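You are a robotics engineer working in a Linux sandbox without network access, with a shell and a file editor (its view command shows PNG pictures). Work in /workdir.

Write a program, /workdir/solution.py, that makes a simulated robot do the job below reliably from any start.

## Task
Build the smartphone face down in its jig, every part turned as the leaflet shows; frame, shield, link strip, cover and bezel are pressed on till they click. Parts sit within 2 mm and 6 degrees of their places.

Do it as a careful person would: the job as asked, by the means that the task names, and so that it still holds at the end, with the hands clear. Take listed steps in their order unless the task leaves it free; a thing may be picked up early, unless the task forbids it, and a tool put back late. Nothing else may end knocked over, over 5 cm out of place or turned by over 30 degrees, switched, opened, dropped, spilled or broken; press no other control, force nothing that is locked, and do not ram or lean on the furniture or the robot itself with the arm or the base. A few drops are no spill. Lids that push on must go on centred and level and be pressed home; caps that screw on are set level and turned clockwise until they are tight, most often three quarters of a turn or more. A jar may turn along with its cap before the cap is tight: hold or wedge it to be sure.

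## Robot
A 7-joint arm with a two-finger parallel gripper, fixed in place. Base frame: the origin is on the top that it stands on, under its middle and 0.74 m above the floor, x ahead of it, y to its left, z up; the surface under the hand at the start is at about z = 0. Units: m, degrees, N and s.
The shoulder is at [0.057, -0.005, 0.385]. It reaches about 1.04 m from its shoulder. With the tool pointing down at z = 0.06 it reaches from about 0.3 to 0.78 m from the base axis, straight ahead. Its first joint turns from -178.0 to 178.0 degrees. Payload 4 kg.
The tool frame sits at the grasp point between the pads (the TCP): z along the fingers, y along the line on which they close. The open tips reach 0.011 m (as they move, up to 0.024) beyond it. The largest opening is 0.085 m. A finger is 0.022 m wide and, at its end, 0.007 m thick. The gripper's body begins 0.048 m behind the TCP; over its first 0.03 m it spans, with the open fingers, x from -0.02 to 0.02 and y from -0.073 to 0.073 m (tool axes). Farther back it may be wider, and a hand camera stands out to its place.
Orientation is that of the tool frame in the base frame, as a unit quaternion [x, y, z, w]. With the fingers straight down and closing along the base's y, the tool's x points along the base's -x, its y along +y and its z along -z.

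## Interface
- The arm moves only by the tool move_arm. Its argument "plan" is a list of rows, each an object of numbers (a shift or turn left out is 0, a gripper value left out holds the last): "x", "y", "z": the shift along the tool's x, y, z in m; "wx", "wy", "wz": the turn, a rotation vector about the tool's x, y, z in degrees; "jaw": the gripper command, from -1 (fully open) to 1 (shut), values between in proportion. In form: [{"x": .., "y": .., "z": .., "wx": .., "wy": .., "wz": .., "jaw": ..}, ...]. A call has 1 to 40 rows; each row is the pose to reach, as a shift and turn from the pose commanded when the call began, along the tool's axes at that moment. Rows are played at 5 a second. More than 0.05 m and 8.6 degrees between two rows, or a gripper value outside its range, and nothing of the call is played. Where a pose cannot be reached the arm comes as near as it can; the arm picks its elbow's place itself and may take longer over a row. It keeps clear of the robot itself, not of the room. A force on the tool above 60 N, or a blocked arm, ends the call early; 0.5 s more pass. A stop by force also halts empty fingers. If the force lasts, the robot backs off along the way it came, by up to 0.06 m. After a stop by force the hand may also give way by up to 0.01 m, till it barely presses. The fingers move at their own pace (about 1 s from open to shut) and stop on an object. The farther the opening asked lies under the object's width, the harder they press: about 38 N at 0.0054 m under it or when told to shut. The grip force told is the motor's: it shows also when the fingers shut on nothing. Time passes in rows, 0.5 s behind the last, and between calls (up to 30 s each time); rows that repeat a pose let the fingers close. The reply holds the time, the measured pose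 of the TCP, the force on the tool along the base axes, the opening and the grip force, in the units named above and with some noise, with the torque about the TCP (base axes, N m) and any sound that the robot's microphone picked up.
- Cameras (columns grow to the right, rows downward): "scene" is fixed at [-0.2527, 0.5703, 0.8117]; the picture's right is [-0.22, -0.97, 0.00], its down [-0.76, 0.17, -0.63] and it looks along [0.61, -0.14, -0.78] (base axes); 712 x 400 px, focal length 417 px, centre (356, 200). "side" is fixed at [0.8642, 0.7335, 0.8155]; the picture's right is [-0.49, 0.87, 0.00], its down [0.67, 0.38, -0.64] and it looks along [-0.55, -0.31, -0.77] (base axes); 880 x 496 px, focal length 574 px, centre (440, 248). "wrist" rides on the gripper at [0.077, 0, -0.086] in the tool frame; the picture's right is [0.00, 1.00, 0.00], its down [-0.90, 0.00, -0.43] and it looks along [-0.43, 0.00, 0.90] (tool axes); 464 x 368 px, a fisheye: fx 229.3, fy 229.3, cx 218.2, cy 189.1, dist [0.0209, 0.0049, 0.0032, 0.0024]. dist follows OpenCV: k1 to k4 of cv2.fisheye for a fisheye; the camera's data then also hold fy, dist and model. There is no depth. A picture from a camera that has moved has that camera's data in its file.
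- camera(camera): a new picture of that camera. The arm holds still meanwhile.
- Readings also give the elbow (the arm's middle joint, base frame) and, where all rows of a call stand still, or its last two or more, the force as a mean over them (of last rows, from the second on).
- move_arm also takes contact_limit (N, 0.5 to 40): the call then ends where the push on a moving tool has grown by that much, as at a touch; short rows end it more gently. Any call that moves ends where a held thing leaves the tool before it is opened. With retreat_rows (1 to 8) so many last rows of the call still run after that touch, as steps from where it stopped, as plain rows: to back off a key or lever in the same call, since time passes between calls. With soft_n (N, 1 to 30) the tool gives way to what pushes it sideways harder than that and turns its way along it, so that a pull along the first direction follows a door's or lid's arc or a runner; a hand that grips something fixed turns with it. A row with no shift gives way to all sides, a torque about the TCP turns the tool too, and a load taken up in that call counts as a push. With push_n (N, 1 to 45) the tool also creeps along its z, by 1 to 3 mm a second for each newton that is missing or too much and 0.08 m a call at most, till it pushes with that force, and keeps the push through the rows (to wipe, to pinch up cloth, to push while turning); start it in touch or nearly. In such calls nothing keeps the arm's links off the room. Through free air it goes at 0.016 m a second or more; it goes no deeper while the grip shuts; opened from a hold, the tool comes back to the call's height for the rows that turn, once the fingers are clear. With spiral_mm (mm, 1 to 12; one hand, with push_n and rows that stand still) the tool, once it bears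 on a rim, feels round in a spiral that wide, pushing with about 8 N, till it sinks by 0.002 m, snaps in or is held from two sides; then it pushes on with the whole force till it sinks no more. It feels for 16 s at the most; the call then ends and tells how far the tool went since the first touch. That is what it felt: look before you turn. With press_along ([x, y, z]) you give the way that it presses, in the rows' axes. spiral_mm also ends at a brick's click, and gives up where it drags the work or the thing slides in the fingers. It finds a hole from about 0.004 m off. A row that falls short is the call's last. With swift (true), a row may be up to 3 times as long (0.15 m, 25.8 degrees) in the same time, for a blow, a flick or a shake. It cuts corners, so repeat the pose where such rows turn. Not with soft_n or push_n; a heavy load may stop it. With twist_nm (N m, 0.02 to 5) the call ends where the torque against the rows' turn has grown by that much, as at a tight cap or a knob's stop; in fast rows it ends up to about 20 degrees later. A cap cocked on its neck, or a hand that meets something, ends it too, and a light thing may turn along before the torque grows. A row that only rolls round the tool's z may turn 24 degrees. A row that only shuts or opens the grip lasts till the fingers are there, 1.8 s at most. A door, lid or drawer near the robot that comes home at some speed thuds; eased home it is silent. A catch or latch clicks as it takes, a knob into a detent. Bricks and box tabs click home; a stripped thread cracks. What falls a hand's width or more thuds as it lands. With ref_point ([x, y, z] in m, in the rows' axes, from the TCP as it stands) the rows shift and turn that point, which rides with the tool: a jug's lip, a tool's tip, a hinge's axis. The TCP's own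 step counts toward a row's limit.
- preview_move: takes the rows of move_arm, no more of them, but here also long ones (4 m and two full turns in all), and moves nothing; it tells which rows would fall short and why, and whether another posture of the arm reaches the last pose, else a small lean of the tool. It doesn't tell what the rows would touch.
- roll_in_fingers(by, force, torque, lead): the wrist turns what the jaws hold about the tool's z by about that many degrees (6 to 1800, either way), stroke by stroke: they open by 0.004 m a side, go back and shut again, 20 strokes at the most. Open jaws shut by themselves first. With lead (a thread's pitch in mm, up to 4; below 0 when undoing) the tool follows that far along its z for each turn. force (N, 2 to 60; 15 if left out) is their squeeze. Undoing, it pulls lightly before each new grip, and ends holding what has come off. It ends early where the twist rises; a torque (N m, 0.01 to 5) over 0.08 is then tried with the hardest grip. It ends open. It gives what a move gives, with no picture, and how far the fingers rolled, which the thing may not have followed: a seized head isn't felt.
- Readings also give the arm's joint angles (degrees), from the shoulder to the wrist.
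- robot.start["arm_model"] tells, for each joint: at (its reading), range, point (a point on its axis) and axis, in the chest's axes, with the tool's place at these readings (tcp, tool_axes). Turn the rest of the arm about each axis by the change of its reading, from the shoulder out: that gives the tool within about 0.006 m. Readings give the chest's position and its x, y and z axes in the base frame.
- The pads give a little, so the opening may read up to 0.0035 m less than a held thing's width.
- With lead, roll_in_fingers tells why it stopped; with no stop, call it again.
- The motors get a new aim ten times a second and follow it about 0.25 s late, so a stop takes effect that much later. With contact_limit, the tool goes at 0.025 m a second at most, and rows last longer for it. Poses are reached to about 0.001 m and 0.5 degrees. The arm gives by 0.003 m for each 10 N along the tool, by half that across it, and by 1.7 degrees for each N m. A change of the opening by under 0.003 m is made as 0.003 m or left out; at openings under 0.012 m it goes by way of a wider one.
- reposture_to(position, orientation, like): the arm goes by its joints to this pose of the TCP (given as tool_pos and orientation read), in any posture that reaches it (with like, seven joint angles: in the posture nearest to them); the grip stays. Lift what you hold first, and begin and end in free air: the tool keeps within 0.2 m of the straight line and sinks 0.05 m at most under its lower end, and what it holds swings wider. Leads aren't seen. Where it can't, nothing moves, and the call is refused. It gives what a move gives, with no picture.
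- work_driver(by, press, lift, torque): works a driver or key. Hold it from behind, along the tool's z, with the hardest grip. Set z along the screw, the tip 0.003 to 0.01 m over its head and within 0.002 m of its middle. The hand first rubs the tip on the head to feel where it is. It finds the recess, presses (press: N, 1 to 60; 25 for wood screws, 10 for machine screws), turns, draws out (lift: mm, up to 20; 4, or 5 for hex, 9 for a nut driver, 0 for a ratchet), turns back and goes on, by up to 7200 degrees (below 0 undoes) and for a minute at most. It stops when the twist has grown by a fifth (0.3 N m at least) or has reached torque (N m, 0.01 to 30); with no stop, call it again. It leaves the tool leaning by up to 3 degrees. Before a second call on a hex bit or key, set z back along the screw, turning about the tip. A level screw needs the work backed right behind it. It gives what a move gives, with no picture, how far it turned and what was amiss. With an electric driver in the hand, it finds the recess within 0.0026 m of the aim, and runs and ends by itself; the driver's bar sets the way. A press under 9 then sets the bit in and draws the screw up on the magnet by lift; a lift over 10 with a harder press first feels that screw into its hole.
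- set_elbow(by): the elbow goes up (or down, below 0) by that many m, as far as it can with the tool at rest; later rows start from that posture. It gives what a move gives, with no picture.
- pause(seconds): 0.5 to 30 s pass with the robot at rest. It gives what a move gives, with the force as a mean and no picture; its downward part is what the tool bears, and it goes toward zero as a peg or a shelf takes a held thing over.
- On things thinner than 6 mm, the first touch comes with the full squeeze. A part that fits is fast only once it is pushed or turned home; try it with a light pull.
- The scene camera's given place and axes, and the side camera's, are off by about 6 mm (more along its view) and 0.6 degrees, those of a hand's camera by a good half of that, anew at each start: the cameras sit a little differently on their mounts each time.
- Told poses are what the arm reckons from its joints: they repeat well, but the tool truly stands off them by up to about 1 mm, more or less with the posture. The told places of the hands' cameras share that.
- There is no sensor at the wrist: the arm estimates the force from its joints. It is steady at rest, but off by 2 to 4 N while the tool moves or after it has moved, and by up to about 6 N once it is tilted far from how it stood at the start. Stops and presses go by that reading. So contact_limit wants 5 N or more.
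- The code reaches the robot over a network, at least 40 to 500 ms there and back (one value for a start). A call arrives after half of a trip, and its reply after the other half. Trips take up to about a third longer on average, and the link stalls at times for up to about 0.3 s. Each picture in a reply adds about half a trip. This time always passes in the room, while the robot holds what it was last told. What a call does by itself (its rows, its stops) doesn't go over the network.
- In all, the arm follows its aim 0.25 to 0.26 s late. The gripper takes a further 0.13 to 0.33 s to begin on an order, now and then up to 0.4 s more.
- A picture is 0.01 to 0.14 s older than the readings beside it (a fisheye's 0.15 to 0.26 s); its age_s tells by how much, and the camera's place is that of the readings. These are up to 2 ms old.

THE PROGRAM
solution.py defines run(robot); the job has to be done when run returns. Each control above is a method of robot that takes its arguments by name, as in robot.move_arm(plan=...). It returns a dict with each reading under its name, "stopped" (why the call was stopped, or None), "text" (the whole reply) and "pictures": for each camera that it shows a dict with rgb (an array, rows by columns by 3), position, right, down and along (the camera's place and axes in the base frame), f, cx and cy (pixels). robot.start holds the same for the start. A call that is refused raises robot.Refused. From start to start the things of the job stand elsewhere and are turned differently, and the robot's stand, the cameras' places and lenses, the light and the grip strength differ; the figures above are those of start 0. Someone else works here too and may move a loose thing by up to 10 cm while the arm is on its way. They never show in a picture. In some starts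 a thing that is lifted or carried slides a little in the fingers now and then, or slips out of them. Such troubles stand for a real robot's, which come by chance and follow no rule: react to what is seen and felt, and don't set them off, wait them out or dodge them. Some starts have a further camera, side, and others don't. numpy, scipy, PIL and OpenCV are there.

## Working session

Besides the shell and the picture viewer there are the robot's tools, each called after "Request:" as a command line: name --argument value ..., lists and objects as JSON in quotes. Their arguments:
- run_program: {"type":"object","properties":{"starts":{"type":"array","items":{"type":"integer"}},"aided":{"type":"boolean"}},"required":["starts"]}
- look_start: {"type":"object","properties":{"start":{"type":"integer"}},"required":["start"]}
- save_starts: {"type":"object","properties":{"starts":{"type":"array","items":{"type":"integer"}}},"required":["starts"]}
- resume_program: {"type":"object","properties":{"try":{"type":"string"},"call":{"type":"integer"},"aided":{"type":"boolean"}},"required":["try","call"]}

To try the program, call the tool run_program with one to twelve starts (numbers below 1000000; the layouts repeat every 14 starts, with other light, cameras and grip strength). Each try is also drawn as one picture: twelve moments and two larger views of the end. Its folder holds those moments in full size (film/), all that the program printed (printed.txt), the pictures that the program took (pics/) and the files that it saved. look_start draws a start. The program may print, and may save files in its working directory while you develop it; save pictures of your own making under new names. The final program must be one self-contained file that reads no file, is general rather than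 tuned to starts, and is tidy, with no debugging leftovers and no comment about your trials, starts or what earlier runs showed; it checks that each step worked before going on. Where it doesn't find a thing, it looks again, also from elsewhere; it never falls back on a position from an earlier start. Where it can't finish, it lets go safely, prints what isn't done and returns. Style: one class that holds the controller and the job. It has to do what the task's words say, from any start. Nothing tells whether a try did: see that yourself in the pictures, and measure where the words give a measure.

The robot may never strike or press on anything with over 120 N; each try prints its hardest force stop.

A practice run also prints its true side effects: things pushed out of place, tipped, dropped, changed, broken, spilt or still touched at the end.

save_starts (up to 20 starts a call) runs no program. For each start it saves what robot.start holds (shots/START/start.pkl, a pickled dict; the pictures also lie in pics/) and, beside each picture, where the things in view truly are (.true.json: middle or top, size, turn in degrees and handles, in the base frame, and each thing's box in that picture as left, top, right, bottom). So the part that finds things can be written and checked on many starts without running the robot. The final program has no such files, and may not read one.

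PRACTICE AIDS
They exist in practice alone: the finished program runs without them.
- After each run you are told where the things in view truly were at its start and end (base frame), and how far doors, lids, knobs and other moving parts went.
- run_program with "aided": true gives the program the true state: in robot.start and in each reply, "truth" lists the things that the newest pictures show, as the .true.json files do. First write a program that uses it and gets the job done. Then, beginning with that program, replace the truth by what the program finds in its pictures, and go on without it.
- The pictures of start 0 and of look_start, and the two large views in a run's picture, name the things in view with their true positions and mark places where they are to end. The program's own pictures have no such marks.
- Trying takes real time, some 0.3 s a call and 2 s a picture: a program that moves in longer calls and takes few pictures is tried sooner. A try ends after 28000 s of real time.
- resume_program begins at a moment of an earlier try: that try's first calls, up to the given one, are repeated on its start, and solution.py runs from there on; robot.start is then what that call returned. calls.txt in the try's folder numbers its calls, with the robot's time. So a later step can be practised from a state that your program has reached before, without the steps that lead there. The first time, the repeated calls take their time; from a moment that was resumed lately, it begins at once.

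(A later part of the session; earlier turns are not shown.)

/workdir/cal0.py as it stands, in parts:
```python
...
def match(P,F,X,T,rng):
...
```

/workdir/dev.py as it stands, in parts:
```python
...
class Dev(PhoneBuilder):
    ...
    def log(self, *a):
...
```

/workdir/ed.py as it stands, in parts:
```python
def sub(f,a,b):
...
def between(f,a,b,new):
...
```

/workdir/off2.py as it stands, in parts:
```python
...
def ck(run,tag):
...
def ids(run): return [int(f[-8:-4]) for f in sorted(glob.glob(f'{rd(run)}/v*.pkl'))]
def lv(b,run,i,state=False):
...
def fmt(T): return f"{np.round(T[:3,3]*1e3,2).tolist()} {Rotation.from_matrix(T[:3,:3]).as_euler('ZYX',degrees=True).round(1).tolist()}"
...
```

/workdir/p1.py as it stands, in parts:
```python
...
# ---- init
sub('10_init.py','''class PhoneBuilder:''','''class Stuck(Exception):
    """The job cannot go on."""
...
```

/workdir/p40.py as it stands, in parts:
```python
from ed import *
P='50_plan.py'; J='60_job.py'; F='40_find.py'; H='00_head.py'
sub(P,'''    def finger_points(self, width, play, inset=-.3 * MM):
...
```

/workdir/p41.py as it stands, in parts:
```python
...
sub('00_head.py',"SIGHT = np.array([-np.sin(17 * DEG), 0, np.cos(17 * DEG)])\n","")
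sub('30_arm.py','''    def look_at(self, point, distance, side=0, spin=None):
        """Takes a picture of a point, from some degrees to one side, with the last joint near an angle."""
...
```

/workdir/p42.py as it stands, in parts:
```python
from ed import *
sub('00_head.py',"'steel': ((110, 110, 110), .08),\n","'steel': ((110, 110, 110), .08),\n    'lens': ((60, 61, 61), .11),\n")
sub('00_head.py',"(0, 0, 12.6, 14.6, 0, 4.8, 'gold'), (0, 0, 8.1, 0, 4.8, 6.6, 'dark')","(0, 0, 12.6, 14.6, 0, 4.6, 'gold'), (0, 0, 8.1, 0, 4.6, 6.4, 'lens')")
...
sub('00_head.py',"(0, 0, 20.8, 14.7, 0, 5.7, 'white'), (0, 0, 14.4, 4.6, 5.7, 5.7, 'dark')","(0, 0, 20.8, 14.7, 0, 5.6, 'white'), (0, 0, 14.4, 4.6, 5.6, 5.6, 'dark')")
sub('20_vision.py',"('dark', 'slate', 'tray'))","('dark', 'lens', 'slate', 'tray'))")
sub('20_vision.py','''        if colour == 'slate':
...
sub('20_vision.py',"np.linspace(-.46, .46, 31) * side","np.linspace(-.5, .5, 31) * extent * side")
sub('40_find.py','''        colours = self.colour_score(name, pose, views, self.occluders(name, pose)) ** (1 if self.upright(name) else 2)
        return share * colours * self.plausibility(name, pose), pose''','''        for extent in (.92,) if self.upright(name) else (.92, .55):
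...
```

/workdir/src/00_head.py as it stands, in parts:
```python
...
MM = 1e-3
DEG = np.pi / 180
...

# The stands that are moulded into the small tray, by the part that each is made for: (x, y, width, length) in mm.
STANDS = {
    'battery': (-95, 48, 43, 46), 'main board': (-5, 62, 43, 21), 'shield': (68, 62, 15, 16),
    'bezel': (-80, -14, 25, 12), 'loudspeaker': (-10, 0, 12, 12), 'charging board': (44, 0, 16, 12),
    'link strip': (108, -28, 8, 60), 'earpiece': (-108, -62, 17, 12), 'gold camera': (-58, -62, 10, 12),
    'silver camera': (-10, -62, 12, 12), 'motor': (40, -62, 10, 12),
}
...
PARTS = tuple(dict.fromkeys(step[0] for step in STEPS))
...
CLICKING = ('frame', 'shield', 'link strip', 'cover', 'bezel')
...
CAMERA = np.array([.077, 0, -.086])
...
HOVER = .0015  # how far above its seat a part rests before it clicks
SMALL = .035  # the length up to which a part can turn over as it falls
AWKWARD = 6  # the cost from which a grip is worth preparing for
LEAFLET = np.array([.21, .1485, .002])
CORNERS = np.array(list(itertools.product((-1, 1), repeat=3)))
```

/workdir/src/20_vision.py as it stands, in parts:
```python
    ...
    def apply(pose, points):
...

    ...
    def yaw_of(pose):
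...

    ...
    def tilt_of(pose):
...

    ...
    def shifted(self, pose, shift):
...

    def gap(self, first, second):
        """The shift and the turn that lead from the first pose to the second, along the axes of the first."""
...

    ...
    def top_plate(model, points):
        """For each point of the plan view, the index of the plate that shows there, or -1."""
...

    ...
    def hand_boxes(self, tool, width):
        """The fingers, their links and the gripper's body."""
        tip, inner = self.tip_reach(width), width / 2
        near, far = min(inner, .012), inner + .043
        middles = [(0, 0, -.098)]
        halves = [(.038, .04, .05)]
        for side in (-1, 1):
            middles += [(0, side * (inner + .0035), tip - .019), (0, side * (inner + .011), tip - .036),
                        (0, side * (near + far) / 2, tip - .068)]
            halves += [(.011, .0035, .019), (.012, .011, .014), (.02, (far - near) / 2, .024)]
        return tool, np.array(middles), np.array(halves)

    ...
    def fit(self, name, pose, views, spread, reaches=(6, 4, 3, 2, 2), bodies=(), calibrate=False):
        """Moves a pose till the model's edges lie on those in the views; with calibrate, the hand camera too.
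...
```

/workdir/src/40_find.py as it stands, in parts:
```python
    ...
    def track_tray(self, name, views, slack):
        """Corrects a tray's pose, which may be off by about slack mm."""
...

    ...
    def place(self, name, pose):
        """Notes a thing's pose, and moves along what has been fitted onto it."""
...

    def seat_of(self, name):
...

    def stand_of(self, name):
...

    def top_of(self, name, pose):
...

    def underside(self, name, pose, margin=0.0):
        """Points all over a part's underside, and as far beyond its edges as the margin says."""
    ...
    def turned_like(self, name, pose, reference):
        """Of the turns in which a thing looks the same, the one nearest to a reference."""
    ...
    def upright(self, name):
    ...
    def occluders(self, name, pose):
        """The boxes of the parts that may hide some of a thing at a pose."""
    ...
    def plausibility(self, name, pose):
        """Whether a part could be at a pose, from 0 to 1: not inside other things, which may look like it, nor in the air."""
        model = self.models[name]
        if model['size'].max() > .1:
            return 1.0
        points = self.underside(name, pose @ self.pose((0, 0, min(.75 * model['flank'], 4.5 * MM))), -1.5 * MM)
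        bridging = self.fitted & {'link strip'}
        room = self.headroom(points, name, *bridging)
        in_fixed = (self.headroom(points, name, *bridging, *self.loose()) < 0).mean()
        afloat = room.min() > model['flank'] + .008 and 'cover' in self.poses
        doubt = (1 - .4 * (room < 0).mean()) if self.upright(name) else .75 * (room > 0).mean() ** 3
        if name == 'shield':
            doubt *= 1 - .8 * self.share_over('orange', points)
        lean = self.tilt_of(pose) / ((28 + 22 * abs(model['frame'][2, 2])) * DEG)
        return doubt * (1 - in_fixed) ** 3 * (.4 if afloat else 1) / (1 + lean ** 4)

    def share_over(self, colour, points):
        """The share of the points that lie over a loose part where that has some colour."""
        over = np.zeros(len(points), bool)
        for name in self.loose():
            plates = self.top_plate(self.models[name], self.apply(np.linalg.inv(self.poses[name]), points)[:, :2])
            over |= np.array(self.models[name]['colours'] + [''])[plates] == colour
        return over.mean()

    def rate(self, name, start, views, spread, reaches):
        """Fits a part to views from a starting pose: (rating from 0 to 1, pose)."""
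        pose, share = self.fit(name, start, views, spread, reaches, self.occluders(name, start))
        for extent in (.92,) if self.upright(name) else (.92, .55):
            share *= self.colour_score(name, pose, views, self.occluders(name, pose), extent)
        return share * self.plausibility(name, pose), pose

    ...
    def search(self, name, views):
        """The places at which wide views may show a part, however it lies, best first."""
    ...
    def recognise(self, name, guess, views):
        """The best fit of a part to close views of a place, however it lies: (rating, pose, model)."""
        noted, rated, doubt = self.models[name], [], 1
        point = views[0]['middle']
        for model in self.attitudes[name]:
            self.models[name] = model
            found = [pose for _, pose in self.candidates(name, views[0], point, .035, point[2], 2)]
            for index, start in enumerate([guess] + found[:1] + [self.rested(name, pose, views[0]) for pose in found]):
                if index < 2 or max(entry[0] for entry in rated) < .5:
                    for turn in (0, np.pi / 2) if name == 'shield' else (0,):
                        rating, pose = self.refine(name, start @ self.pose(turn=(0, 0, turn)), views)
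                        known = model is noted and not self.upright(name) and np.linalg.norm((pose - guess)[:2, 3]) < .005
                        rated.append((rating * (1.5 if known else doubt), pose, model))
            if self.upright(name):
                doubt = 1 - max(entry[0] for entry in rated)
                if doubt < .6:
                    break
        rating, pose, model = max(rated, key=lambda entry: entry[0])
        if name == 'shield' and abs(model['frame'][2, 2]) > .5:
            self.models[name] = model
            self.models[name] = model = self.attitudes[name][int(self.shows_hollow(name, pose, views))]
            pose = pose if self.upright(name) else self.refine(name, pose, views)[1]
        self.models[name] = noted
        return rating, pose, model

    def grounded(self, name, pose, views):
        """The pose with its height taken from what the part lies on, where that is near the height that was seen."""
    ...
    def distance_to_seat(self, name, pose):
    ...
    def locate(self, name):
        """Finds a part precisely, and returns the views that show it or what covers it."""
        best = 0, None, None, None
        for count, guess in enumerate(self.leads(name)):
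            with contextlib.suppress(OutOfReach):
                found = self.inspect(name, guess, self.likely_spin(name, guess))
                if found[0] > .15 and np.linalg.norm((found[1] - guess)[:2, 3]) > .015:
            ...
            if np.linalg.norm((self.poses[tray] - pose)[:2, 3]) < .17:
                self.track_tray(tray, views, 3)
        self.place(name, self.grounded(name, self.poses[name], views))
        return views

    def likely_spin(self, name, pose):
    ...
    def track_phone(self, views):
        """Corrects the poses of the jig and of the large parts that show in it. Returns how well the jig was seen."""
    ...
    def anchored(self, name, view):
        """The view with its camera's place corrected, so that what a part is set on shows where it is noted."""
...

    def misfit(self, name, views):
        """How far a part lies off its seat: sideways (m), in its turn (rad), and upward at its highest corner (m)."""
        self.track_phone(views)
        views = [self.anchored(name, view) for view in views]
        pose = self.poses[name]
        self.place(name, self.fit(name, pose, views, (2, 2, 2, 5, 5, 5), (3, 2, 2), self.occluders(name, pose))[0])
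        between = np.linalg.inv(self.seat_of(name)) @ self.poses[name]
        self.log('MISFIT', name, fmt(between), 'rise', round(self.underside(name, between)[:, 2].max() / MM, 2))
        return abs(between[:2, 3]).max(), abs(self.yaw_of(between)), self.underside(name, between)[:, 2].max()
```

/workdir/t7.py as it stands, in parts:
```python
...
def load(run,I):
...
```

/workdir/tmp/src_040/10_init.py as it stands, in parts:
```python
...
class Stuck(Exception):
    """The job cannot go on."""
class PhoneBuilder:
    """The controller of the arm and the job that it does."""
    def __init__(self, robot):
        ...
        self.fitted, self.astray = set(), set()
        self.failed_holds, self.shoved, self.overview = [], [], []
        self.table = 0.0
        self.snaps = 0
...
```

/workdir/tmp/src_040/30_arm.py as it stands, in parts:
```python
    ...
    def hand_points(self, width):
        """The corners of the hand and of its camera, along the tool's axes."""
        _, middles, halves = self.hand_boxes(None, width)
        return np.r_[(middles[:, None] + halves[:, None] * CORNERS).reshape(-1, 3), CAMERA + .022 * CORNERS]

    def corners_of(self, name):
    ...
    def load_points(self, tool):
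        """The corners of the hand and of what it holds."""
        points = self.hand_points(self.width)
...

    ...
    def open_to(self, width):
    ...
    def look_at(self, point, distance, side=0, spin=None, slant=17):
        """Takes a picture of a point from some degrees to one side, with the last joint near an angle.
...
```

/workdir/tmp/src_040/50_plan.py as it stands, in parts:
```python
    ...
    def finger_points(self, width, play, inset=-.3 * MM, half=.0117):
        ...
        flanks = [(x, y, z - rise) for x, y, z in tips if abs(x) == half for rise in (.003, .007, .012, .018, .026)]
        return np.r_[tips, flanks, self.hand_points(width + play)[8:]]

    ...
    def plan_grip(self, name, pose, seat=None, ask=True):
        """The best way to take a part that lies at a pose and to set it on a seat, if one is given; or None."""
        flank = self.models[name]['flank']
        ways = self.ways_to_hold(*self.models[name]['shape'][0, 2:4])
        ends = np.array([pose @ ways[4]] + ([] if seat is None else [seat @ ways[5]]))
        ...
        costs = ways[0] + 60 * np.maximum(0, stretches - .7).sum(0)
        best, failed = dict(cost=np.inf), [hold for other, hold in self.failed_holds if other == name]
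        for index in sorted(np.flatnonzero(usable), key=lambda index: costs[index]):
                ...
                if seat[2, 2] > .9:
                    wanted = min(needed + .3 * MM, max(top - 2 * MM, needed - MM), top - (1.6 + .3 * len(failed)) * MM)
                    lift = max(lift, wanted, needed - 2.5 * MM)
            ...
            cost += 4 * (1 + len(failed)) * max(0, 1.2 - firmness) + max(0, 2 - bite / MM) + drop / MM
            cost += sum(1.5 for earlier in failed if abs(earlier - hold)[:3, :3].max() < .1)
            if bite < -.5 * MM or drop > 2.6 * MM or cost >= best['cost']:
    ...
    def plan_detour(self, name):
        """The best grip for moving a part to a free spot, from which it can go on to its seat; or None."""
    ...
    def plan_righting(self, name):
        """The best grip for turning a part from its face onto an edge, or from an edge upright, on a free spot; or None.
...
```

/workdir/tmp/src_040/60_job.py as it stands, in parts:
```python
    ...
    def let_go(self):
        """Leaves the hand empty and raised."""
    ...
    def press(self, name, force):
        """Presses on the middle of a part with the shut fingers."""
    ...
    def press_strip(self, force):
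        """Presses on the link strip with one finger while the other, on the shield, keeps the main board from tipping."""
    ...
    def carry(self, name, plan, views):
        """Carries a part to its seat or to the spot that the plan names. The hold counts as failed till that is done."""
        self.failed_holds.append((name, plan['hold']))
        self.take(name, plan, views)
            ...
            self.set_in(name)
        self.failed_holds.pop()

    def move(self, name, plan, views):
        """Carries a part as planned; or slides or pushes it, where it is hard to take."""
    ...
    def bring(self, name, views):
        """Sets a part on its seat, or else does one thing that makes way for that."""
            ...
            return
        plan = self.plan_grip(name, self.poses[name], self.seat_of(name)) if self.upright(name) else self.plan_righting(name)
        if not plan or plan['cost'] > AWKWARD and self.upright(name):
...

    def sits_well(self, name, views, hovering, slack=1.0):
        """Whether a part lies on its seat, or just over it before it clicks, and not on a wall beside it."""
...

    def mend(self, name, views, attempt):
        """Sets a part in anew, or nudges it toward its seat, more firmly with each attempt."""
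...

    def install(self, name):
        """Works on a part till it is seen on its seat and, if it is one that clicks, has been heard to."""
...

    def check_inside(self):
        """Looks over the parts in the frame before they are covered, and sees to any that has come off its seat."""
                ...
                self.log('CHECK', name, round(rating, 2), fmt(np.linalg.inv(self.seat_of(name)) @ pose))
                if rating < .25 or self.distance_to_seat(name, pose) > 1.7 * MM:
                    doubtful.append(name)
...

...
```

View /workdir/tmp/a.png

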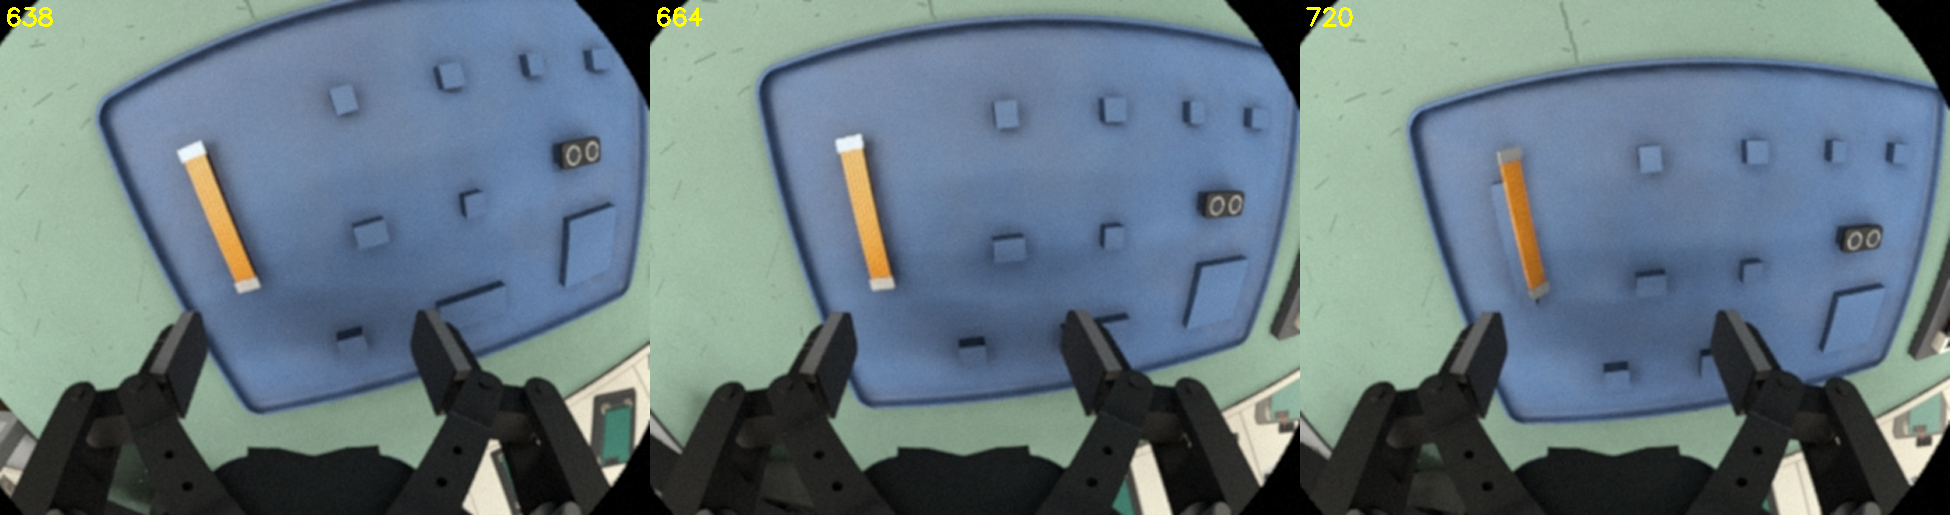

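```bash
cd /workdir && for n in motor "charging board" loudspeaker "silver camera" "gold camera" earpiece battery "main board"; do echo "$n: $(grep -h "CHECK $n" runs/037_*/log.txt | sed -E "s/.*CHECK $n ([0-9.]+) \[([^,]*), ([^,]*), ([^]]*)\] \[([^,]*), ([^,]*), ([^]]*)\]/\1(\2,\3,\4|\6,\7)/" | sed -E 's/(-?[0-9]\.[0-9])[0-9]([,|])/\1\2/g' | tr '\n' ' ')"; done | cut -c1-420
```

```text
motor: 0.76(0.3,0.0,0.4|-0.9,-0.3) 0.81(0.0,0.3,0.1|0.1,-1.0) 0.69(0.1,0.2,0.7|-1.8,-1.8) 0.57(-0.2,-0.1,0.3|-1.6,-2.8) 0.76(-0.5,0.2,-0.4|-1.0,-1.8) 0.82(0.0,0.2,-0.0|-1.2,-0.9) 0.61(0.1,0.8,-0.0|-1.7,1.1) 0.8(-0.1,-0.0,-0.2|-0.9,-0.7) 0.64(0.5,-0.0,0.8|-4.4,-1.0) 0.66(-0.4,-0.0,0.0|2.9,-1.7) 0.85(-0.0,0.0,0.0|-1.1,-1.7) 0.79(0.4,0.3,0.8|-0.8,-0.4) 
charging board: 0.55(0.5,-0.4,0.0|0.3,0.4) 0.51(0.5,-0.0,-0.1|1.3,0.3) 0.51(0.1,-0.1,0.1|1.3,0.6) 0.42(-0.5,-0.0,0.4|2.6,1.5) 0.05(1.2,-0.0,2.3|-3.0,-1.2) 0.57(-0.0,-0.3,-0.3|1.2,0.1) 0.44(-0.3,0.7,0.3|2.7,1.4) 0.54(-0.0,-0.2,-0.2|1.7,1.7) 0.49(0.1,-0.1,-0.0|-0.2,-0.2) 0.31(-0.3,-0.1,0.4|2.6,2.3) 0.5(-0.5,-0.0,0.2|2.8,0.2) 0.54(0.9,0.2,0.5|0.6,0.1) 
loudspeaker: 0.46(0.0,-0.3,0.4|1.8,-1.1) 0.71(0.6,0.4,0.2|-0.5,1.6) 0.49(-0.1,0.2,0.5|1.9,3.3) 0.48(-0.1,0.3,0.2|2.8,3.0) 0.59(-0.1,0.3,-0.4|1.3,-0.4) 0.72(-0.1,0.3,0.1|2.3,3.5) 0.64(0.4,1.1,-0.0|0.4,-1.1) 0.67(0.2,-0.2,-0.0|2.9,-1.3) 0.68(-0.2,-0.0,0.2|1.9,0.2) 0.47(0.2,-0.0,0.2|1.0,-1.5) 0.57(-0.2,-0.2,0.2|2.2,-0.6) 0.67(0.6,0.4,0.7|2.9,-0.3) 
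silver camera: 0.79(0.0,-0.7,0.7|0.1,0.6) 0.27(0.2,-3.0,-0.6|2.5,-2.5) 0.77(-0.4,0.0,-0.7|-0.2,0.9) 0.74(-0.0,-0.8,0.5|0.4,-0.6) 0.76(0.0,-1.3,-0.2|-1.2,-0.2) 0.64(-0.2,-1.0,0.0|0.4,-1.1) 0.94(0.3,0.1,-0.1|-1.3,-1.9) 0.72(-0.2,-0.7,0.0|0.8,0.9) 0.78(-0.0,-0.9,0.3|-0.1,0.1) 0.68(-0.6,-0.5,-0.0|1.3,-1.3) 0.78(-0.4,-0.6,0.2|0.9,0.7) 0.64(-0.2,-0.8,0.8|0.6,-0.5) 
gold camera: 0.58(0.1,-0.7,0.3|-2.1,-0.2) 0.53(0.7,-0.9,0.6|-5.5,-1.4) 0.56(0.1,-0.6,-0.0|0.2,-0.6) 0.39(1.2,-2.1,2.3|-2.9,-3.1) 0.5(0.7,-0.6,-1.3|-9.5,2.2) 0.5(0.3,-0.7,-0.3|-1.2,-0.3) 0.59(-0.2,-0.0,-0.4|2.3,-5.1) 0.54(0.2,-1.0,0.0|-1.0,-0.9) 0.46(1.6,-2.1,2.3|-0.8,-0.7) 0.53(-0.2,-1.1,-0.0|-2.0,1.4) 0.56(-0.0,-0.9,0.0|-1.4,-0.5) 0.55(0.4,-0.7,0.4|-0.2,-0.7) 
earpiece: 0.92(0.5,-0.5,0.1|-0.7,-0.7) 0.85(0.5,-0.2,-0.0|-1.1,-0.6) 0.88(0.3,-0.6,-0.0|-2.6,-0.7) 0.87(0.3,-0.4,-0.2|-1.6,0.2) 0.9(0.3,-1.1,-0.7|-0.1,-0.8) 0.84(0.2,-0.7,-0.3|-0.6,-0.7) 0.93(0.3,-0.0,-0.4|-0.7,-2.4) 0.93(0.1,-1.4,0.2|0.2,-0.9) 0.76(0.2,-0.7,-0.2|-0.6,-1.6) 0.89(-0.3,-1.5,0.5|-0.8,-2.1) 0.85(0.2,-1.0,-0.0|-0.9,-0.6) 0.96(0.8,-0.6,0.2|-1.3,-0.8) 
battery: 0.65(0.1,-0.4,0.5|-0.4,0.2) 0.71(0.1,-0.5,0.3|0.4,0.9) 0.67(-0.0,-0.7,0.7|-0.2,0.0) 0.59(-0.1,-0.5,0.0|0.4,0.7) 0.59(-0.8,-0.9,-1.0|-3.4,2.0) 0.74(0.1,-0.6,-0.0|1.8,0.6) 0.56(0.0,-0.0,1.1|2.0,-5.4) 0.69(-0.0,-0.5,-0.0|0.5,0.2) 0.62(0.1,-0.4,1.0|-2.6,0.1) 0.61(-0.0,-0.6,0.2|2.1,0.6) 0.65(0.0,-0.7,0.4|1.8,-0.6) 0.72(0.0,-0.1,0.6|-1.0,-0.3) 
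main board: 0.68(0.5,-0.3,0.9|-2.1,2.7) 0.65(0.3,-0.0,0.6|-1.8,3.0) 0.61(0.3,-0.7,1.1|-1.8,2.4) 0.61(0.0,-0.3,0.4|-1.8,2.1) 0.62(-1.1,-0.5,0.6|-1.3,0.5) 0.62(0.3,-0.5,0.2|-1.0,2.2) 0.75(0.0,0.8,0.5|-1.0,-0.1) 0.65(0.1,-0.7,0.5|-1.4,2.8) 0.66(0.1,-0.0,0.8|-2.1,1.7) 0.63(0.1,-0.7,0.4|-1.6,2.9) 0.65(0.0,-0.5,0.7|-2.7,2.5) 0.63(0.5,-0.7,1.2|-1.2,2.1) 
```

```bash
cd /workdir && cat > p43.py <<'E'
from ed import *
# hand geometry
sub('00_head.py',"CORNERS = np.array(list(itertools.product((-1, 1), repeat=3)))\n",
"""CORNERS = np.array(list(itertools.product((-1, 1), repeat=3)))
EDGES = np.array([point for point in itertools.product(range(-3, 4), repeat=3) if sorted(map(abs, point))[1] == 3]) / 3
""")
sub('20_vision.py',"""        middles = [(0, 0, -.098)]
        halves = [(.038, .04, .05)]
""","""        middles = [(0, 0, -.113), (0, 0, -.063)]
        halves = [(.038, .04, .035), (.02, .04, .015)]
""")
sub('30_arm.py','''        """The corners of the hand and of its camera, along the tool's axes."""
        _, middles, halves = self.hand_boxes(None, width)
        return np.r_[(middles[:, None] + halves[:, None] * CORNERS).reshape(-1, 3), CAMERA + .022 * CORNERS]
''','''        """Points on the edges of the hand and of its camera, along the tool's axes."""
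        _, middles, halves = self.hand_boxes(None, width)
        return np.r_[(middles[:, None] + halves[:, None] * EDGES).reshape(-1, 3), CAMERA + .022 * EDGES]
''')
sub('30_arm.py','"""The corners of the hand and of what it holds."""','"""Points on the edges of the hand, and the corners of what it holds."""')
sub('50_plan.py',"self.hand_points(width + play)[8:]]","self.hand_points(width + play)]")
# bites
sub('50_plan.py',"""        flank = self.models[name]['flank']
        ways =""","""        flank, least = self.models[name]['flank'], 1.1 if self.models[name]['size'].max() < SMALL else 1.6
        ways =""")
sub('50_plan.py',"top - (1.6 + .3 * len(failed)) * MM)","top - (least + .3 * len(failed)) * MM)")
sub('50_plan.py',"cost += sum(1.5 for earlier","cost += sum(2.5 for earlier")
sub('50_plan.py',"best, failed = dict(cost=np.inf), [hold for other, hold in self.failed_holds if other == name]","best, failed = dict(cost=np.inf), self.failed_holds[name]")
sub('10_init.py',"        self.failed_holds, self.shoved, self.overview = [], [], []\n","        self.failed_holds = {name: [] for name in PARTS}\n        self.shoved, self.overview = [], []\n")
sub('60_job.py',"self.failed_holds.append((name, plan['hold']))","self.failed_holds[name].append(plan['hold'])")
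sub('60_job.py',"self.failed_holds.pop()","self.failed_holds[name].clear()")
# lookalikes
sub('00_head.py',"\n# The stands that are moulded","""# The surfaces that a plain face of some colour may be mistaken for.
LOOKALIKES = {'copper': ('orange',), 'gold': ('yellow',), 'dark': ('dark', 'slate'), 'grey': ('grey',)}

# The stands that are moulded""")
sub('40_find.py',"""        if name == 'shield':
            doubt *= 1 - .8 * self.share_over('orange', points)
""","""        if name == 'shield' or not self.upright(name):
            doubt *= 1 - .7 * self.share_over(LOOKALIKES.get(model['colours'][0], ()), points, name)
""")
between('40_find.py',"    def share_over(","    def rate(",'''    def share_over(self, colours, points, without):
        """The share of the points that lie in or close over a surface in one of some colours."""
        over = np.zeros(len(points), bool)
        for name in set(self.poses) - {without}:
            model, local = self.models[name], self.apply(np.linalg.inv(self.poses[name]), points)
            plates = self.top_plate(model, local[:, :2])
            over |= (plates >= 0) & np.isin(model['colours'], colours)[plates] & (local[:, 2] < model['shape'][plates, 5] + .009)
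        return over.mean()

''')
# stand under its part
sub('40_find.py',"""                self.track_tray(tray, views, 3)
        self.place(name, self.grounded""","""                self.track_tray(tray, views, 3)
        if name in STANDS and np.linalg.norm((pose - self.stand_of(name))[:3, 3]) < 3.5 * MM:
            self.place('small tray', self.shifted(self.poses['small tray'], (pose - self.stand_of(name))[:3, 3] * (1, 1, 0)))
        self.place(name, self.grounded""")
# tumbled parts
between('60_job.py',"        plan = self.plan_grip(name, self.poses[name], self.seat_of(name)) if self.upright(name) else","    def sits_well",'''        if self.upright(name):
            plan = self.plan_grip(name, self.poses[name], self.seat_of(name))
            if not plan or plan['cost'] > AWKWARD:
                plan = min(filter(None, (plan, self.plan_detour(name))), key=lambda option: option['cost'], default=None)
        else:
            near_phone = (abs(self.gap(self.poses['jig'], self.poses[name])[0]) < (.07, .1, 1)).all()
            cramped = near_phone != (len(self.failed_holds[name]) % 4 > 1)
            plan = cramped and self.plan_detour(name) or self.plan_righting(name) or self.plan_detour(name)
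        self.move(name, plan, views)

''')
E
python3 p43.py; cat > t19.py <<'E'
from off2 import *
PhoneBuilder.log=lambda *a:None
for run,old in (((40,118),(391,394)),((41,119),(397,400))):
    I=ids(run)
    for label,sel in (('old',()),('old+top',(2,)),('old+top2',(7,)),('old+top3',(12,)),('old+pair',(0,1)),('old+pair2',(5,6)),('old+pair3',(10,11))):
        b=ck((37,run[1]),'display'); vs=[lv(b,(37,run[1]),i,True) for i in old]+[lv(b,run,I[j]) for j in sel]; out=[]
        for n in ('gold camera','silver camera'):
            b.poses[n]=b.seat_of(n)
            for v in vs: v['middle']=b.top_of(n,b.poses[n])
            r,b.poses[n],_=b.recognise(n,b.poses[n],vs[:2]); m=b.misfit(n,vs); out+=[fmt(np.linalg.inv(b.seat_of(n))@b.poses[n]),round((m[0]+m[2])/MM,1)]
        print(run,label,*out)
E
python3 t19.py
```

```text
(40, 118) old [-1.68, -0.07, -0.34] [179.1, -14.1, 1.4] 3.0 [-0.51, -0.03, -0.42] [0.1, 2.4, -0.5] 0.5
(40, 118) old+top [-2.08, -0.14, -1.12] [179.8, -13.7, -1.2] 2.6 [-0.37, -0.15, -0.24] [0.1, 1.9, -0.7] 0.5
(40, 118) old+top2 [-1.98, -0.17, -0.96] [-179.6, -13.2, -0.7] 2.5 [-0.39, -0.15, -0.24] [0.1, 2.0, -0.8] 0.5
(40, 118) old+top3 [-2.14, -0.14, -1.11] [179.9, -14.1, -1.4] 2.7 [-0.44, -0.11, -0.27] [0.1, 2.3, -0.5] 0.5
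(40, 118) old+pair [-1.96, -0.16, -0.86] [179.8, -9.2, -0.3] 2.1 [-0.36, -0.07, -0.34] [-180.0, -2.0, 0.3] 0.3
(40, 118) old+pair2 [-1.35, -0.47, -0.0] [-179.5, -4.3, 1.1] 1.9 [-0.2, -0.1, -0.19] [-0.3, 1.1, -0.7] 0.2
(40, 118) old+pair3 [-1.49, -0.32, -0.08] [180.0, -6.5, -1.0] 2.3 [-0.23, -0.13, -0.12] [179.8, -1.4, 0.7] 0.4
(41, 119) old [0.15, -0.18, -0.59] [0.6, -2.0, -0.4] -0.1 [-0.5, 0.07, -0.33] [-1.6, 2.3, 1.2] 0.6
(41, 119) old+top [0.29, -0.25, -0.47] [0.2, -2.2, -1.2] 0.2 [-0.34, -0.01, -0.05] [-0.7, 1.7, 1.0] 0.6
(41, 119) old+top2 [0.24, -0.23, -0.41] [0.4, -1.7, -1.0] 0.1 [-0.31, -0.05, -0.04] [-0.7, 1.3, 0.1] 0.5
(41, 119) old+top3 [0.22, -0.24, -0.43] [0.4, -1.6, -0.7] 0.1 [-0.33, -0.1, -0.09] [-0.6, 1.5, 0.3] 0.5
(41, 119) old+pair [0.2, -0.2, -0.54] [0.2, -1.7, -0.3] -0.1 [-0.28, -0.11, -0.22] [-0.4, 0.9, 0.1] 0.2
(41, 119) old+pair2 [0.3, -0.19, -0.18] [0.2, -2.5, -0.1] 0.4 [-0.37, -0.12, -0.16] [-0.4, 1.2, -0.1] 0.4
(41, 119) old+pair3 [0.33, -0.21, -0.11] [0.6, -2.6, -0.4] 0.6 [-0.31, -0.07, -0.02] [-0.7, 1.0, 0.7] 0.5
```

```bash
cd /workdir && cat > t20.py <<'E'
"""misfit again on all recorded cases"""
from bench import *
def job(a):
    run,name,I=a
    b,V=load(run,I); g=b.poses[name]
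    for v in V: v['middle']=b.top_of(name,g)
    r,P,m=b.recognise(name,g,V); b.place(name,b.turned_like(name,P,b.poses['jig'])); b.place(name,b.grounded(name,b.poses[name],V)); q=b.misfit(name,V)
    B=np.linalg.inv(b.seat_of(name))@b.poses[name]
    return name,run,I[1],r,q[0]/MM,q[2]/MM,b.tilt_of(B)/DEG,B[2,3]/MM
if __name__=='__main__':
    jobs=[]
    for d in sorted(sum((glob.glob(f'runs/{int(r):03d}_*') for r in sys.argv[1].split(',')),[])):
        run=(int(d[5:8]),int(d.split('start')[1])); al=ids(run)
        for l in open(d+'/log.txt'):
            m=re.match(r'\[(\d+) t[\d.]+\] MISFIT ([a-z ]+) \[',l)
            if m and re.search(sys.argv[2],m[2]): jobs.append((run,m[2],[k for k in al if k<=int(m[1])][-2:]))
    with mp.Pool(2) as p: R=p.map(job,jobs,2)
    for n in sorted({r[0] for r in R}):
        print(n,' '.join('%.1f/%.0f/%.1f'%(r[4],r[6],r[7]) for r in sorted(R,key=lambda r:r[4]+r[6]/9) if r[0]==n))
E
python3 t20.py 35,37 'camera|motor|loud|ear|charg'
```

```text
charging board 0.1/1/0.0 0.2/1/0.3 0.0/2/-0.1 0.2/1/0.1 0.2/1/0.4 0.2/1/0.2 0.1/2/-0.2 0.2/1/0.0 0.1/3/0.2 0.2/1/0.2 0.1/3/-0.1 0.3/2/0.4 0.1/3/-0.3 0.3/1/0.3 0.2/2/-0.2 0.3/2/0.2 0.2/2/0.2 0.3/2/-0.3 0.3/2/0.3 0.2/3/-0.2 0.4/2/0.2 0.5/1/0.2 0.3/3/0.1 0.3/3/-0.0 0.3/3/-0.5 0.5/2/0.2 0.5/3/-0.4 1.3/7/1.1 1.6/8/1.1 1.6/8/1.1 1.6/8/1.3 2.5/1/1.9 2.6/0/0.1 2.1/9/1.5 2.9/2/-0.4 1.3/18/-0.3 3.2/2/0.0 2.4/13/1.9 2.4/16/2.5 6.0/13/3.2 12.7/33/11.3
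earpiece 0.2/0/-0.7 0.1/1/-0.0 0.1/1/-0.2 0.1/1/-0.3 0.1/1/-0.4 0.2/0/-0.6 0.1/1/-0.3 0.2/1/-0.3 0.3/1/-0.4 0.2/2/-0.6 0.2/2/-0.4 0.3/2/-0.4 0.3/2/-0.5 0.2/2/-0.3 0.3/2/-0.4 0.5/1/-0.3 0.5/1/-0.4 0.4/2/-0.4 0.7/3/-0.6 0.6/5/0.5 0.7/4/-0.2 0.7/5/-0.3 0.9/4/0.1
gold camera 0.2/1/-0.4 0.2/2/-0.5 0.1/2/-0.7 0.2/2/-0.6 0.2/3/-0.6 0.2/3/-0.3 0.2/3/-0.5 0.2/3/-0.7 0.3/2/-0.4 0.5/2/0.1 0.2/4/-0.3 0.4/3/-0.0 0.5/3/0.1 0.4/3/-0.1 0.4/3/-0.8 0.6/2/-0.4 0.5/3/0.1 0.6/2/-0.2 0.4/4/0.0 0.5/3/0.0 0.4/4/-0.1 0.4/4/-0.1 0.4/5/-0.0 0.4/4/-0.2 0.5/4/-0.2 0.6/3/-0.3 0.4/4/0.0 0.6/3/0.2 0.6/4/-0.0 0.5/4/-0.1 0.6/4/-0.2 0.6/4/0.0 0.6/4/-0.3 0.6/5/0.0 0.6/4/0.2 0.7/4/0.0 0.8/4/-0.3 0.6/5/-0.0 0.9/4/0.0 0.5/7/-0.6 0.7/7/0.2 0.8/6/-0.4 0.8/6/0.4 0.8/7/0.2 1.0/6/0.5 0.9/8/0.6 0.9/10/0.9 0.9/11/0.2 1.1/11/-0.1 1.2/12/-0.2 1.4/13/-0.3 1.3/14/0.2 1.5/12/-0.3 1.3/15/0.3 1.6/14/-0.3 1.7/16/0.4
loudspeaker 0.0/1/0.7 0.2/0/0.2 0.2/1/0.4 0.1/2/0.4 0.2/2/0.3 0.1/2/0.6 0.1/2/0.7 0.1/3/0.5 0.1/3/0.9 0.2/2/0.6 0.2/2/1.0 0.2/4/0.7 0.3/3/0.4 0.4/1/0.8 0.3/3/0.3 0.2/4/0.7 0.3/3/0.6 0.3/3/0.6 0.4/3/1.4 0.3/4/0.6 0.4/4/0.8 0.3/6/0.3 0.4/6/0.2 1.7/11/1.8 2.3/10/1.8
motor 0.1/1/0.1 0.2/2/-0.1 0.3/1/-0.4 0.2/2/0.2 0.2/2/-0.0 0.3/1/-0.5 0.3/2/-0.1 0.3/2/-0.1 0.3/2/-0.1 0.2/3/-0.7 0.3/3/-0.2 0.4/2/-0.3 0.3/3/-0.1 0.5/2/-0.4 0.4/2/-0.0 0.5/4/-0.0 0.4/4/0.4 0.6/3/0.1 0.6/4/0.1 0.6/4/0.0 0.7/4/0.2 0.7/5/0.1 0.8/5/0.1
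silver camera 0.1/1/-0.2 0.1/1/-0.5 0.1/1/-0.4 0.1/2/-0.5 0.2/1/-0.3 0.2/1/-0.3 0.1/2/-0.5 0.1/2/-0.2 0.2/1/-0.3 0.2/1/-0.4 0.1/2/0.1 0.3/1/-0.4 0.2/2/-0.4 0.2/1/-0.2 0.3/1/-0.5 0.3/1/-0.1 0.2/2/-0.1 0.3/1/-0.6 0.3/1/-0.3 0.4/0/-0.4 0.2/3/-0.2 0.3/2/0.0 1.5/14/0.2 1.9/18/0.6
```

```bash
cd /workdir && cat > p44.py <<'E'
from ed import *
between('40_find.py',"    def misfit(",None,'''    def misfit(self, name, views):
        """How far a part lies off its seat: sideways, in its turn, and upward at its lowest and its highest corner."""
        self.track_phone(views)
        views = [self.anchored(name, view) for view in views]
        pose = self.poses[name]
        self.place(name, self.fit(name, pose, views, (2, 2, 2, 5, 5, 5), (3, 2, 2), self.occluders(name, pose))[0])
        between = np.linalg.inv(self.seat_of(name)) @ self.poses[name]
        heights = self.underside(name, between)[:, 2]
        self.log('MISFIT', name, fmt(between), 'rise', round(heights.max() / MM, 2))
        return abs(between[:2, 3]).max(), abs(self.yaw_of(between)), heights.min(), heights.max()
''')
between('60_job.py',"    def sits_well(","    def mend(",'''    def sits_well(self, name, views, hovering, slack):
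        """Whether a part lies on its seat, or just over it before it clicks, and not on a wall beside it.
        A small part may hide the wall of its pocket from the side, so it is also seen from straight above.
        """
        base = self.seats[name][0]
        pocketed = base == 'frame' and self.models[name]['size'].max() < SMALL
        if pocketed:
            views = views + [self.look_at(self.top_of(name, self.poses[name]), .135, slant=0)]
        aside, turned, lowest, highest = self.misfit(name, views)
        if pocketed and aside + (highest - lowest) / 2 > 1.9 * MM * slack or base == 'main board' and lowest < -3 * MM:
            return False
        return (aside < (1.2 if hovering else 1.5) * MM * slack and turned < (3 if hovering else 4) * DEG * slack
                and aside + highest < 3.3 * MM * slack + HOVER * hovering)

''')
between('60_job.py',"    def install(","    def check_inside(",'''    def check_board(self):
        """Finds the main board anew, as nothing holds it on the battery, and lays it back there if it has slid far."""
        self.locate('main board')
        shift, turn = self.gap(self.seat_of('main board'), self.poses['main board'])
        self.log('BOARD', np.round(shift / MM, 1), np.round(turn / DEG, 1))
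        if np.linalg.norm(shift) > 5 * MM or np.linalg.norm(turn) > 8 * DEG:
            self.install('main board')

    def install(self, name):
        """Works on a part till it is on its seat and, if it is one that clicks, has been heard to."""
        self.fitted.discard(name)
        base, snaps, presses, mends = self.seats[name][0], self.snaps, 0, 0
        for _ in range(26):
            try:
                self.open_to(.085)
                for other in sorted(self.astray - {name}):
                    self.locate(other)
                waiting = name in CLICKING and self.snaps == snaps
                if base == 'main board':
                    if not waiting:
                        self.place(name, self.seat_of(name))
                        break
                    self.check_board()
                views = self.locate(name)
                slack = 1.7 if self.snaps > snaps or base == 'battery' else 1 + max(0, mends - 3) / 5
                if not self.upright(name) or self.distance_to_seat(name, self.poses[name]) > .006:
                    self.bring(name, views)
                elif not self.sits_well(name, views, waiting, slack):
                    self.log('MEND', name, mends)
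                    mends += 1
                    self.mend(name, views, mends - 1)
                elif waiting:
                    presses += 1
                    if presses % 4 == 0:
                        self.mend(name, views, 2)
                    elif name == 'link strip':
                        self.press_strip(min(52, 43 + 3 * presses))
                    else:
                        self.press(name, min(40, 25 + 5 * presses))
                else:
                    break
            except Trouble as trouble:
                print(f'{trouble}; trying again')
                self.let_go()
        else:
            raise Stuck(f'the {name} could not be put in its place')
        self.fitted.add(name)

''')
sub('60_job.py',"if rating < .25 or","if rating < .36 or")
E
python3 p44.py; cat > e_true.py <<'E'
def truths(b,keys):
    r=b.robot.camera(camera='wrist'); b.calls+=1
    T=r.get('truth') or []
    if isinstance(T,dict): T=T.get('things',T)
    for t in T:
        for k in keys:
            if k in t['name']: b.log('TRUE',k,'tilt',t['tilt'],'yaw',t['yaw'],np.round(b.apply(np.linalg.inv(b.seat_of(k)),np.array(t['centre']))/MM,1).tolist())
_m=Dev.misfit
def misfit(self,name,views):
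    r=_m(self,name,views); truths(self,[name]); return r
Dev.misfit=misfit
_c=Dev.check_inside
def check_inside(self):
    _c(self); self.log('INSIDE'); truths(self,[n for n in PARTS if n in self.fitted])
Dev.check_inside=check_inside
E
cat e_job.py >> e_true.py; python3 mk.py e_true.py && rm -rf tmp/src_042 && cp -r src tmp/src_042 && time python3 t8.py 0 6 2>&1 | tail -30 | cut -c1-150
```

```text
=== layout 0
  display
      carry display None hardness 30 shove 1.3
   slide [-23.03, 3.19, 0.0] [-0.0, 0.0, 0.0]
      carry display 0.2 hardness 0 shove None
   take display hold [0.0, 0.0, 16.52] [90.0, 0.0, 0.0] cost 0.1752 width 0.0600 bite 0.0030
    time 4.8
  frame
      carry frame 2.6 hardness 0 shove None
   take frame hold [-0.0, -25.2, 17.42] [90.0, 0.0, 0.0] cost 2.5503 width 0.0600 bite 0.0016
    time 0.1
  cover
      carry cover 0.3 hardness 0 shove None
   take cover hold [0.0, 12.6, 22.52] [90.0, 0.0, 0.0] cost 0.2675 width 0.0600 bite 0.0030
    time 0.0
=== layout 6
  display
      carry display 0.5 hardness 0 shove None
   take display hold [0.0, 0.0, 16.52] [-90.0, 0.0, 0.0] cost 0.4680 width 0.0600 bite 0.0030
    time 0.3
  frame
      carry frame 2.3 hardness 0 shove None
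   take frame hold [0.0, 12.6, 17.42] [90.0, 0.0, 0.0] cost 2.3195 width 0.0600 bite 0.0016
    time 0.1
  cover
      carry cover 2.2 hardness 0 shove None
   take cover hold [0.0, 7.94, 24.59] [90.0, 20.0, 0.0] cost 2.1874 width 0.0600 bite 0.0037
    time 0.1
real	0m6.174s
user	0m6.207s
sys	0m0.078s
```

```bash
cd /workdir && ls && wc -l src/* solution.py && cat mk.py && cat e_true.py && cat ms.py
```

```text
ba.py
bench.py
body.py
cal0.npy
cal0.py
cal1.npy
cal1.py
crop.py
dev.py
e_g.py
e_g1.py
e_g2.py
e_g3.py
e_gold.py
e_id.py
e_job.py
e_r.py
e_survey.py
e_true.py
e_x1.py
e_x2.py
e_x3.py
e_x4.py
e_x5.py
ed.py
gs.py
lg.sh
lib0.py
lib1.py
ls.sh
lt.sh
meas.py
mk.py
mkck.py
mkvar.py
ms.py
off.py
off2.py
p1.py
p35.py
p36.py
p37.py
p38.py
p39.py
p40.py
p41.py
p42.py
p43.py
p44.py
pics
runs
sh.py
shots
solution.py
src
start0
t1.py
t10.py
t11.py
t12.py
t13.py
t14.py
t15.py
t16.py
t17.py
t18.py
t19.py
t2.py
t20.py
t3.py
t4.py
t5.py
t6.py
t7.py
t8.py
t9.py
tmp
truth.py
viz.py
   114 src/00_head.py
    42 src/10_init.py
   347 src/20_vision.py
   229 src/30_arm.py
   430 src/40_find.py
   188 src/50_plan.py
   401 src/60_job.py
     4 src/90_run.py
  1844 solution.py
  3599 total
"""mk.py [exp.py [checkpoint.pkl]] : builds solution.py"""
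import sys,glob,base64,zlib
s=''.join(open(f).read() for f in sorted(glob.glob('src/*.py')))
if len(sys.argv)>1:
    state=repr(base64.b64encode(zlib.compress(open(sys.argv[2],'rb').read())).decode()) if len(sys.argv)>2 else 'None'
    s+=open('dev.py').read()+f'\nSTATE={state}\n'+open(sys.argv[1]).read()
else:
    s=''.join(l for l in s.splitlines(True) if not l.strip().startswith('self.log('))
open('solution.py','w').write(s)
compile(s,'solution.py','exec')
def truths(b,keys):
    r=b.robot.camera(camera='wrist'); b.calls+=1
    T=r.get('truth') or []
    if isinstance(T,dict): T=T.get('things',T)
    for t in T:
        for k in keys:
            if k in t['name']: b.log('TRUE',k,'tilt',t['tilt'],'yaw',t['yaw'],np.round(b.apply(np.linalg.inv(b.seat_of(k)),np.array(t['centre']))/MM,1).tolist())
_m=Dev.misfit
def misfit(self,name,views):
    r=_m(self,name,views); truths(self,[name]); return r
Dev.misfit=misfit
_c=Dev.check_inside
def check_inside(self):
    _c(self); self.log('INSIDE'); truths(self,[n for n in PARTS if n in self.fitted])
Dev.check_inside=check_inside
def run(robot):
    b=Dev.make(robot,STATE)
    try:
        if STATE is not None:
            global STEPS
            i=next(i for i,s in enumerate(STEPS) if s[0] not in b.fitted and b.seats[s[0]]==s[1:]); STEPS=STEPS[i:]; b.prepare=lambda:None
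        b.build()
    except Exception: print(traceback.format_exc()[-700:])
"""misfit/mend sequences"""
import re,glob,sys
for d in sorted(sum((glob.glob(f'runs/{int(r):03d}_*') for r in sys.argv[1].split(',')),[])):
    seq={}; cur=None
    for l in open(d+'/log.txt'):
        l=l.replace('np.float64','')
        m=re.search(r'===== (.*) cpu',l)
        if m: cur=m[1]
        m=re.search(r'MISFIT (.*?) (\[.*?\]) (\[.*?\]) rise (\S+)',l)
        if m: p=eval(m[2]); e=eval(m[3]); seq.setdefault(m[1],[]).append('(%.1f %.1f %.1f|%.0f %.0f %.0f)'%(*p,*e))
        m=re.search(r'TRUE (.*?) tilt (\d+)',l)
        if m: seq.setdefault(m[1],[]).append('T'+m[2])
        m=re.search(r'(SLIDE|PLAN) (.*?) \[',l)
        if m: seq.setdefault(m[2],[]).append(m[1][0])
        if ' down [' in l and 'set down' not in l: seq.setdefault(cur,[]).append('d%.1f'%eval(re.search(r'down (\[.*?\])',l)[1])[2])
    for n,s in seq.items():
        if re.search(sys.argv[2],n) and (len(sys.argv)>3 or sum(x[0]=='(' for x in s)>1): print(d[5:].replace('_start',':'),n[:6],' '.join(s)[:260])
```

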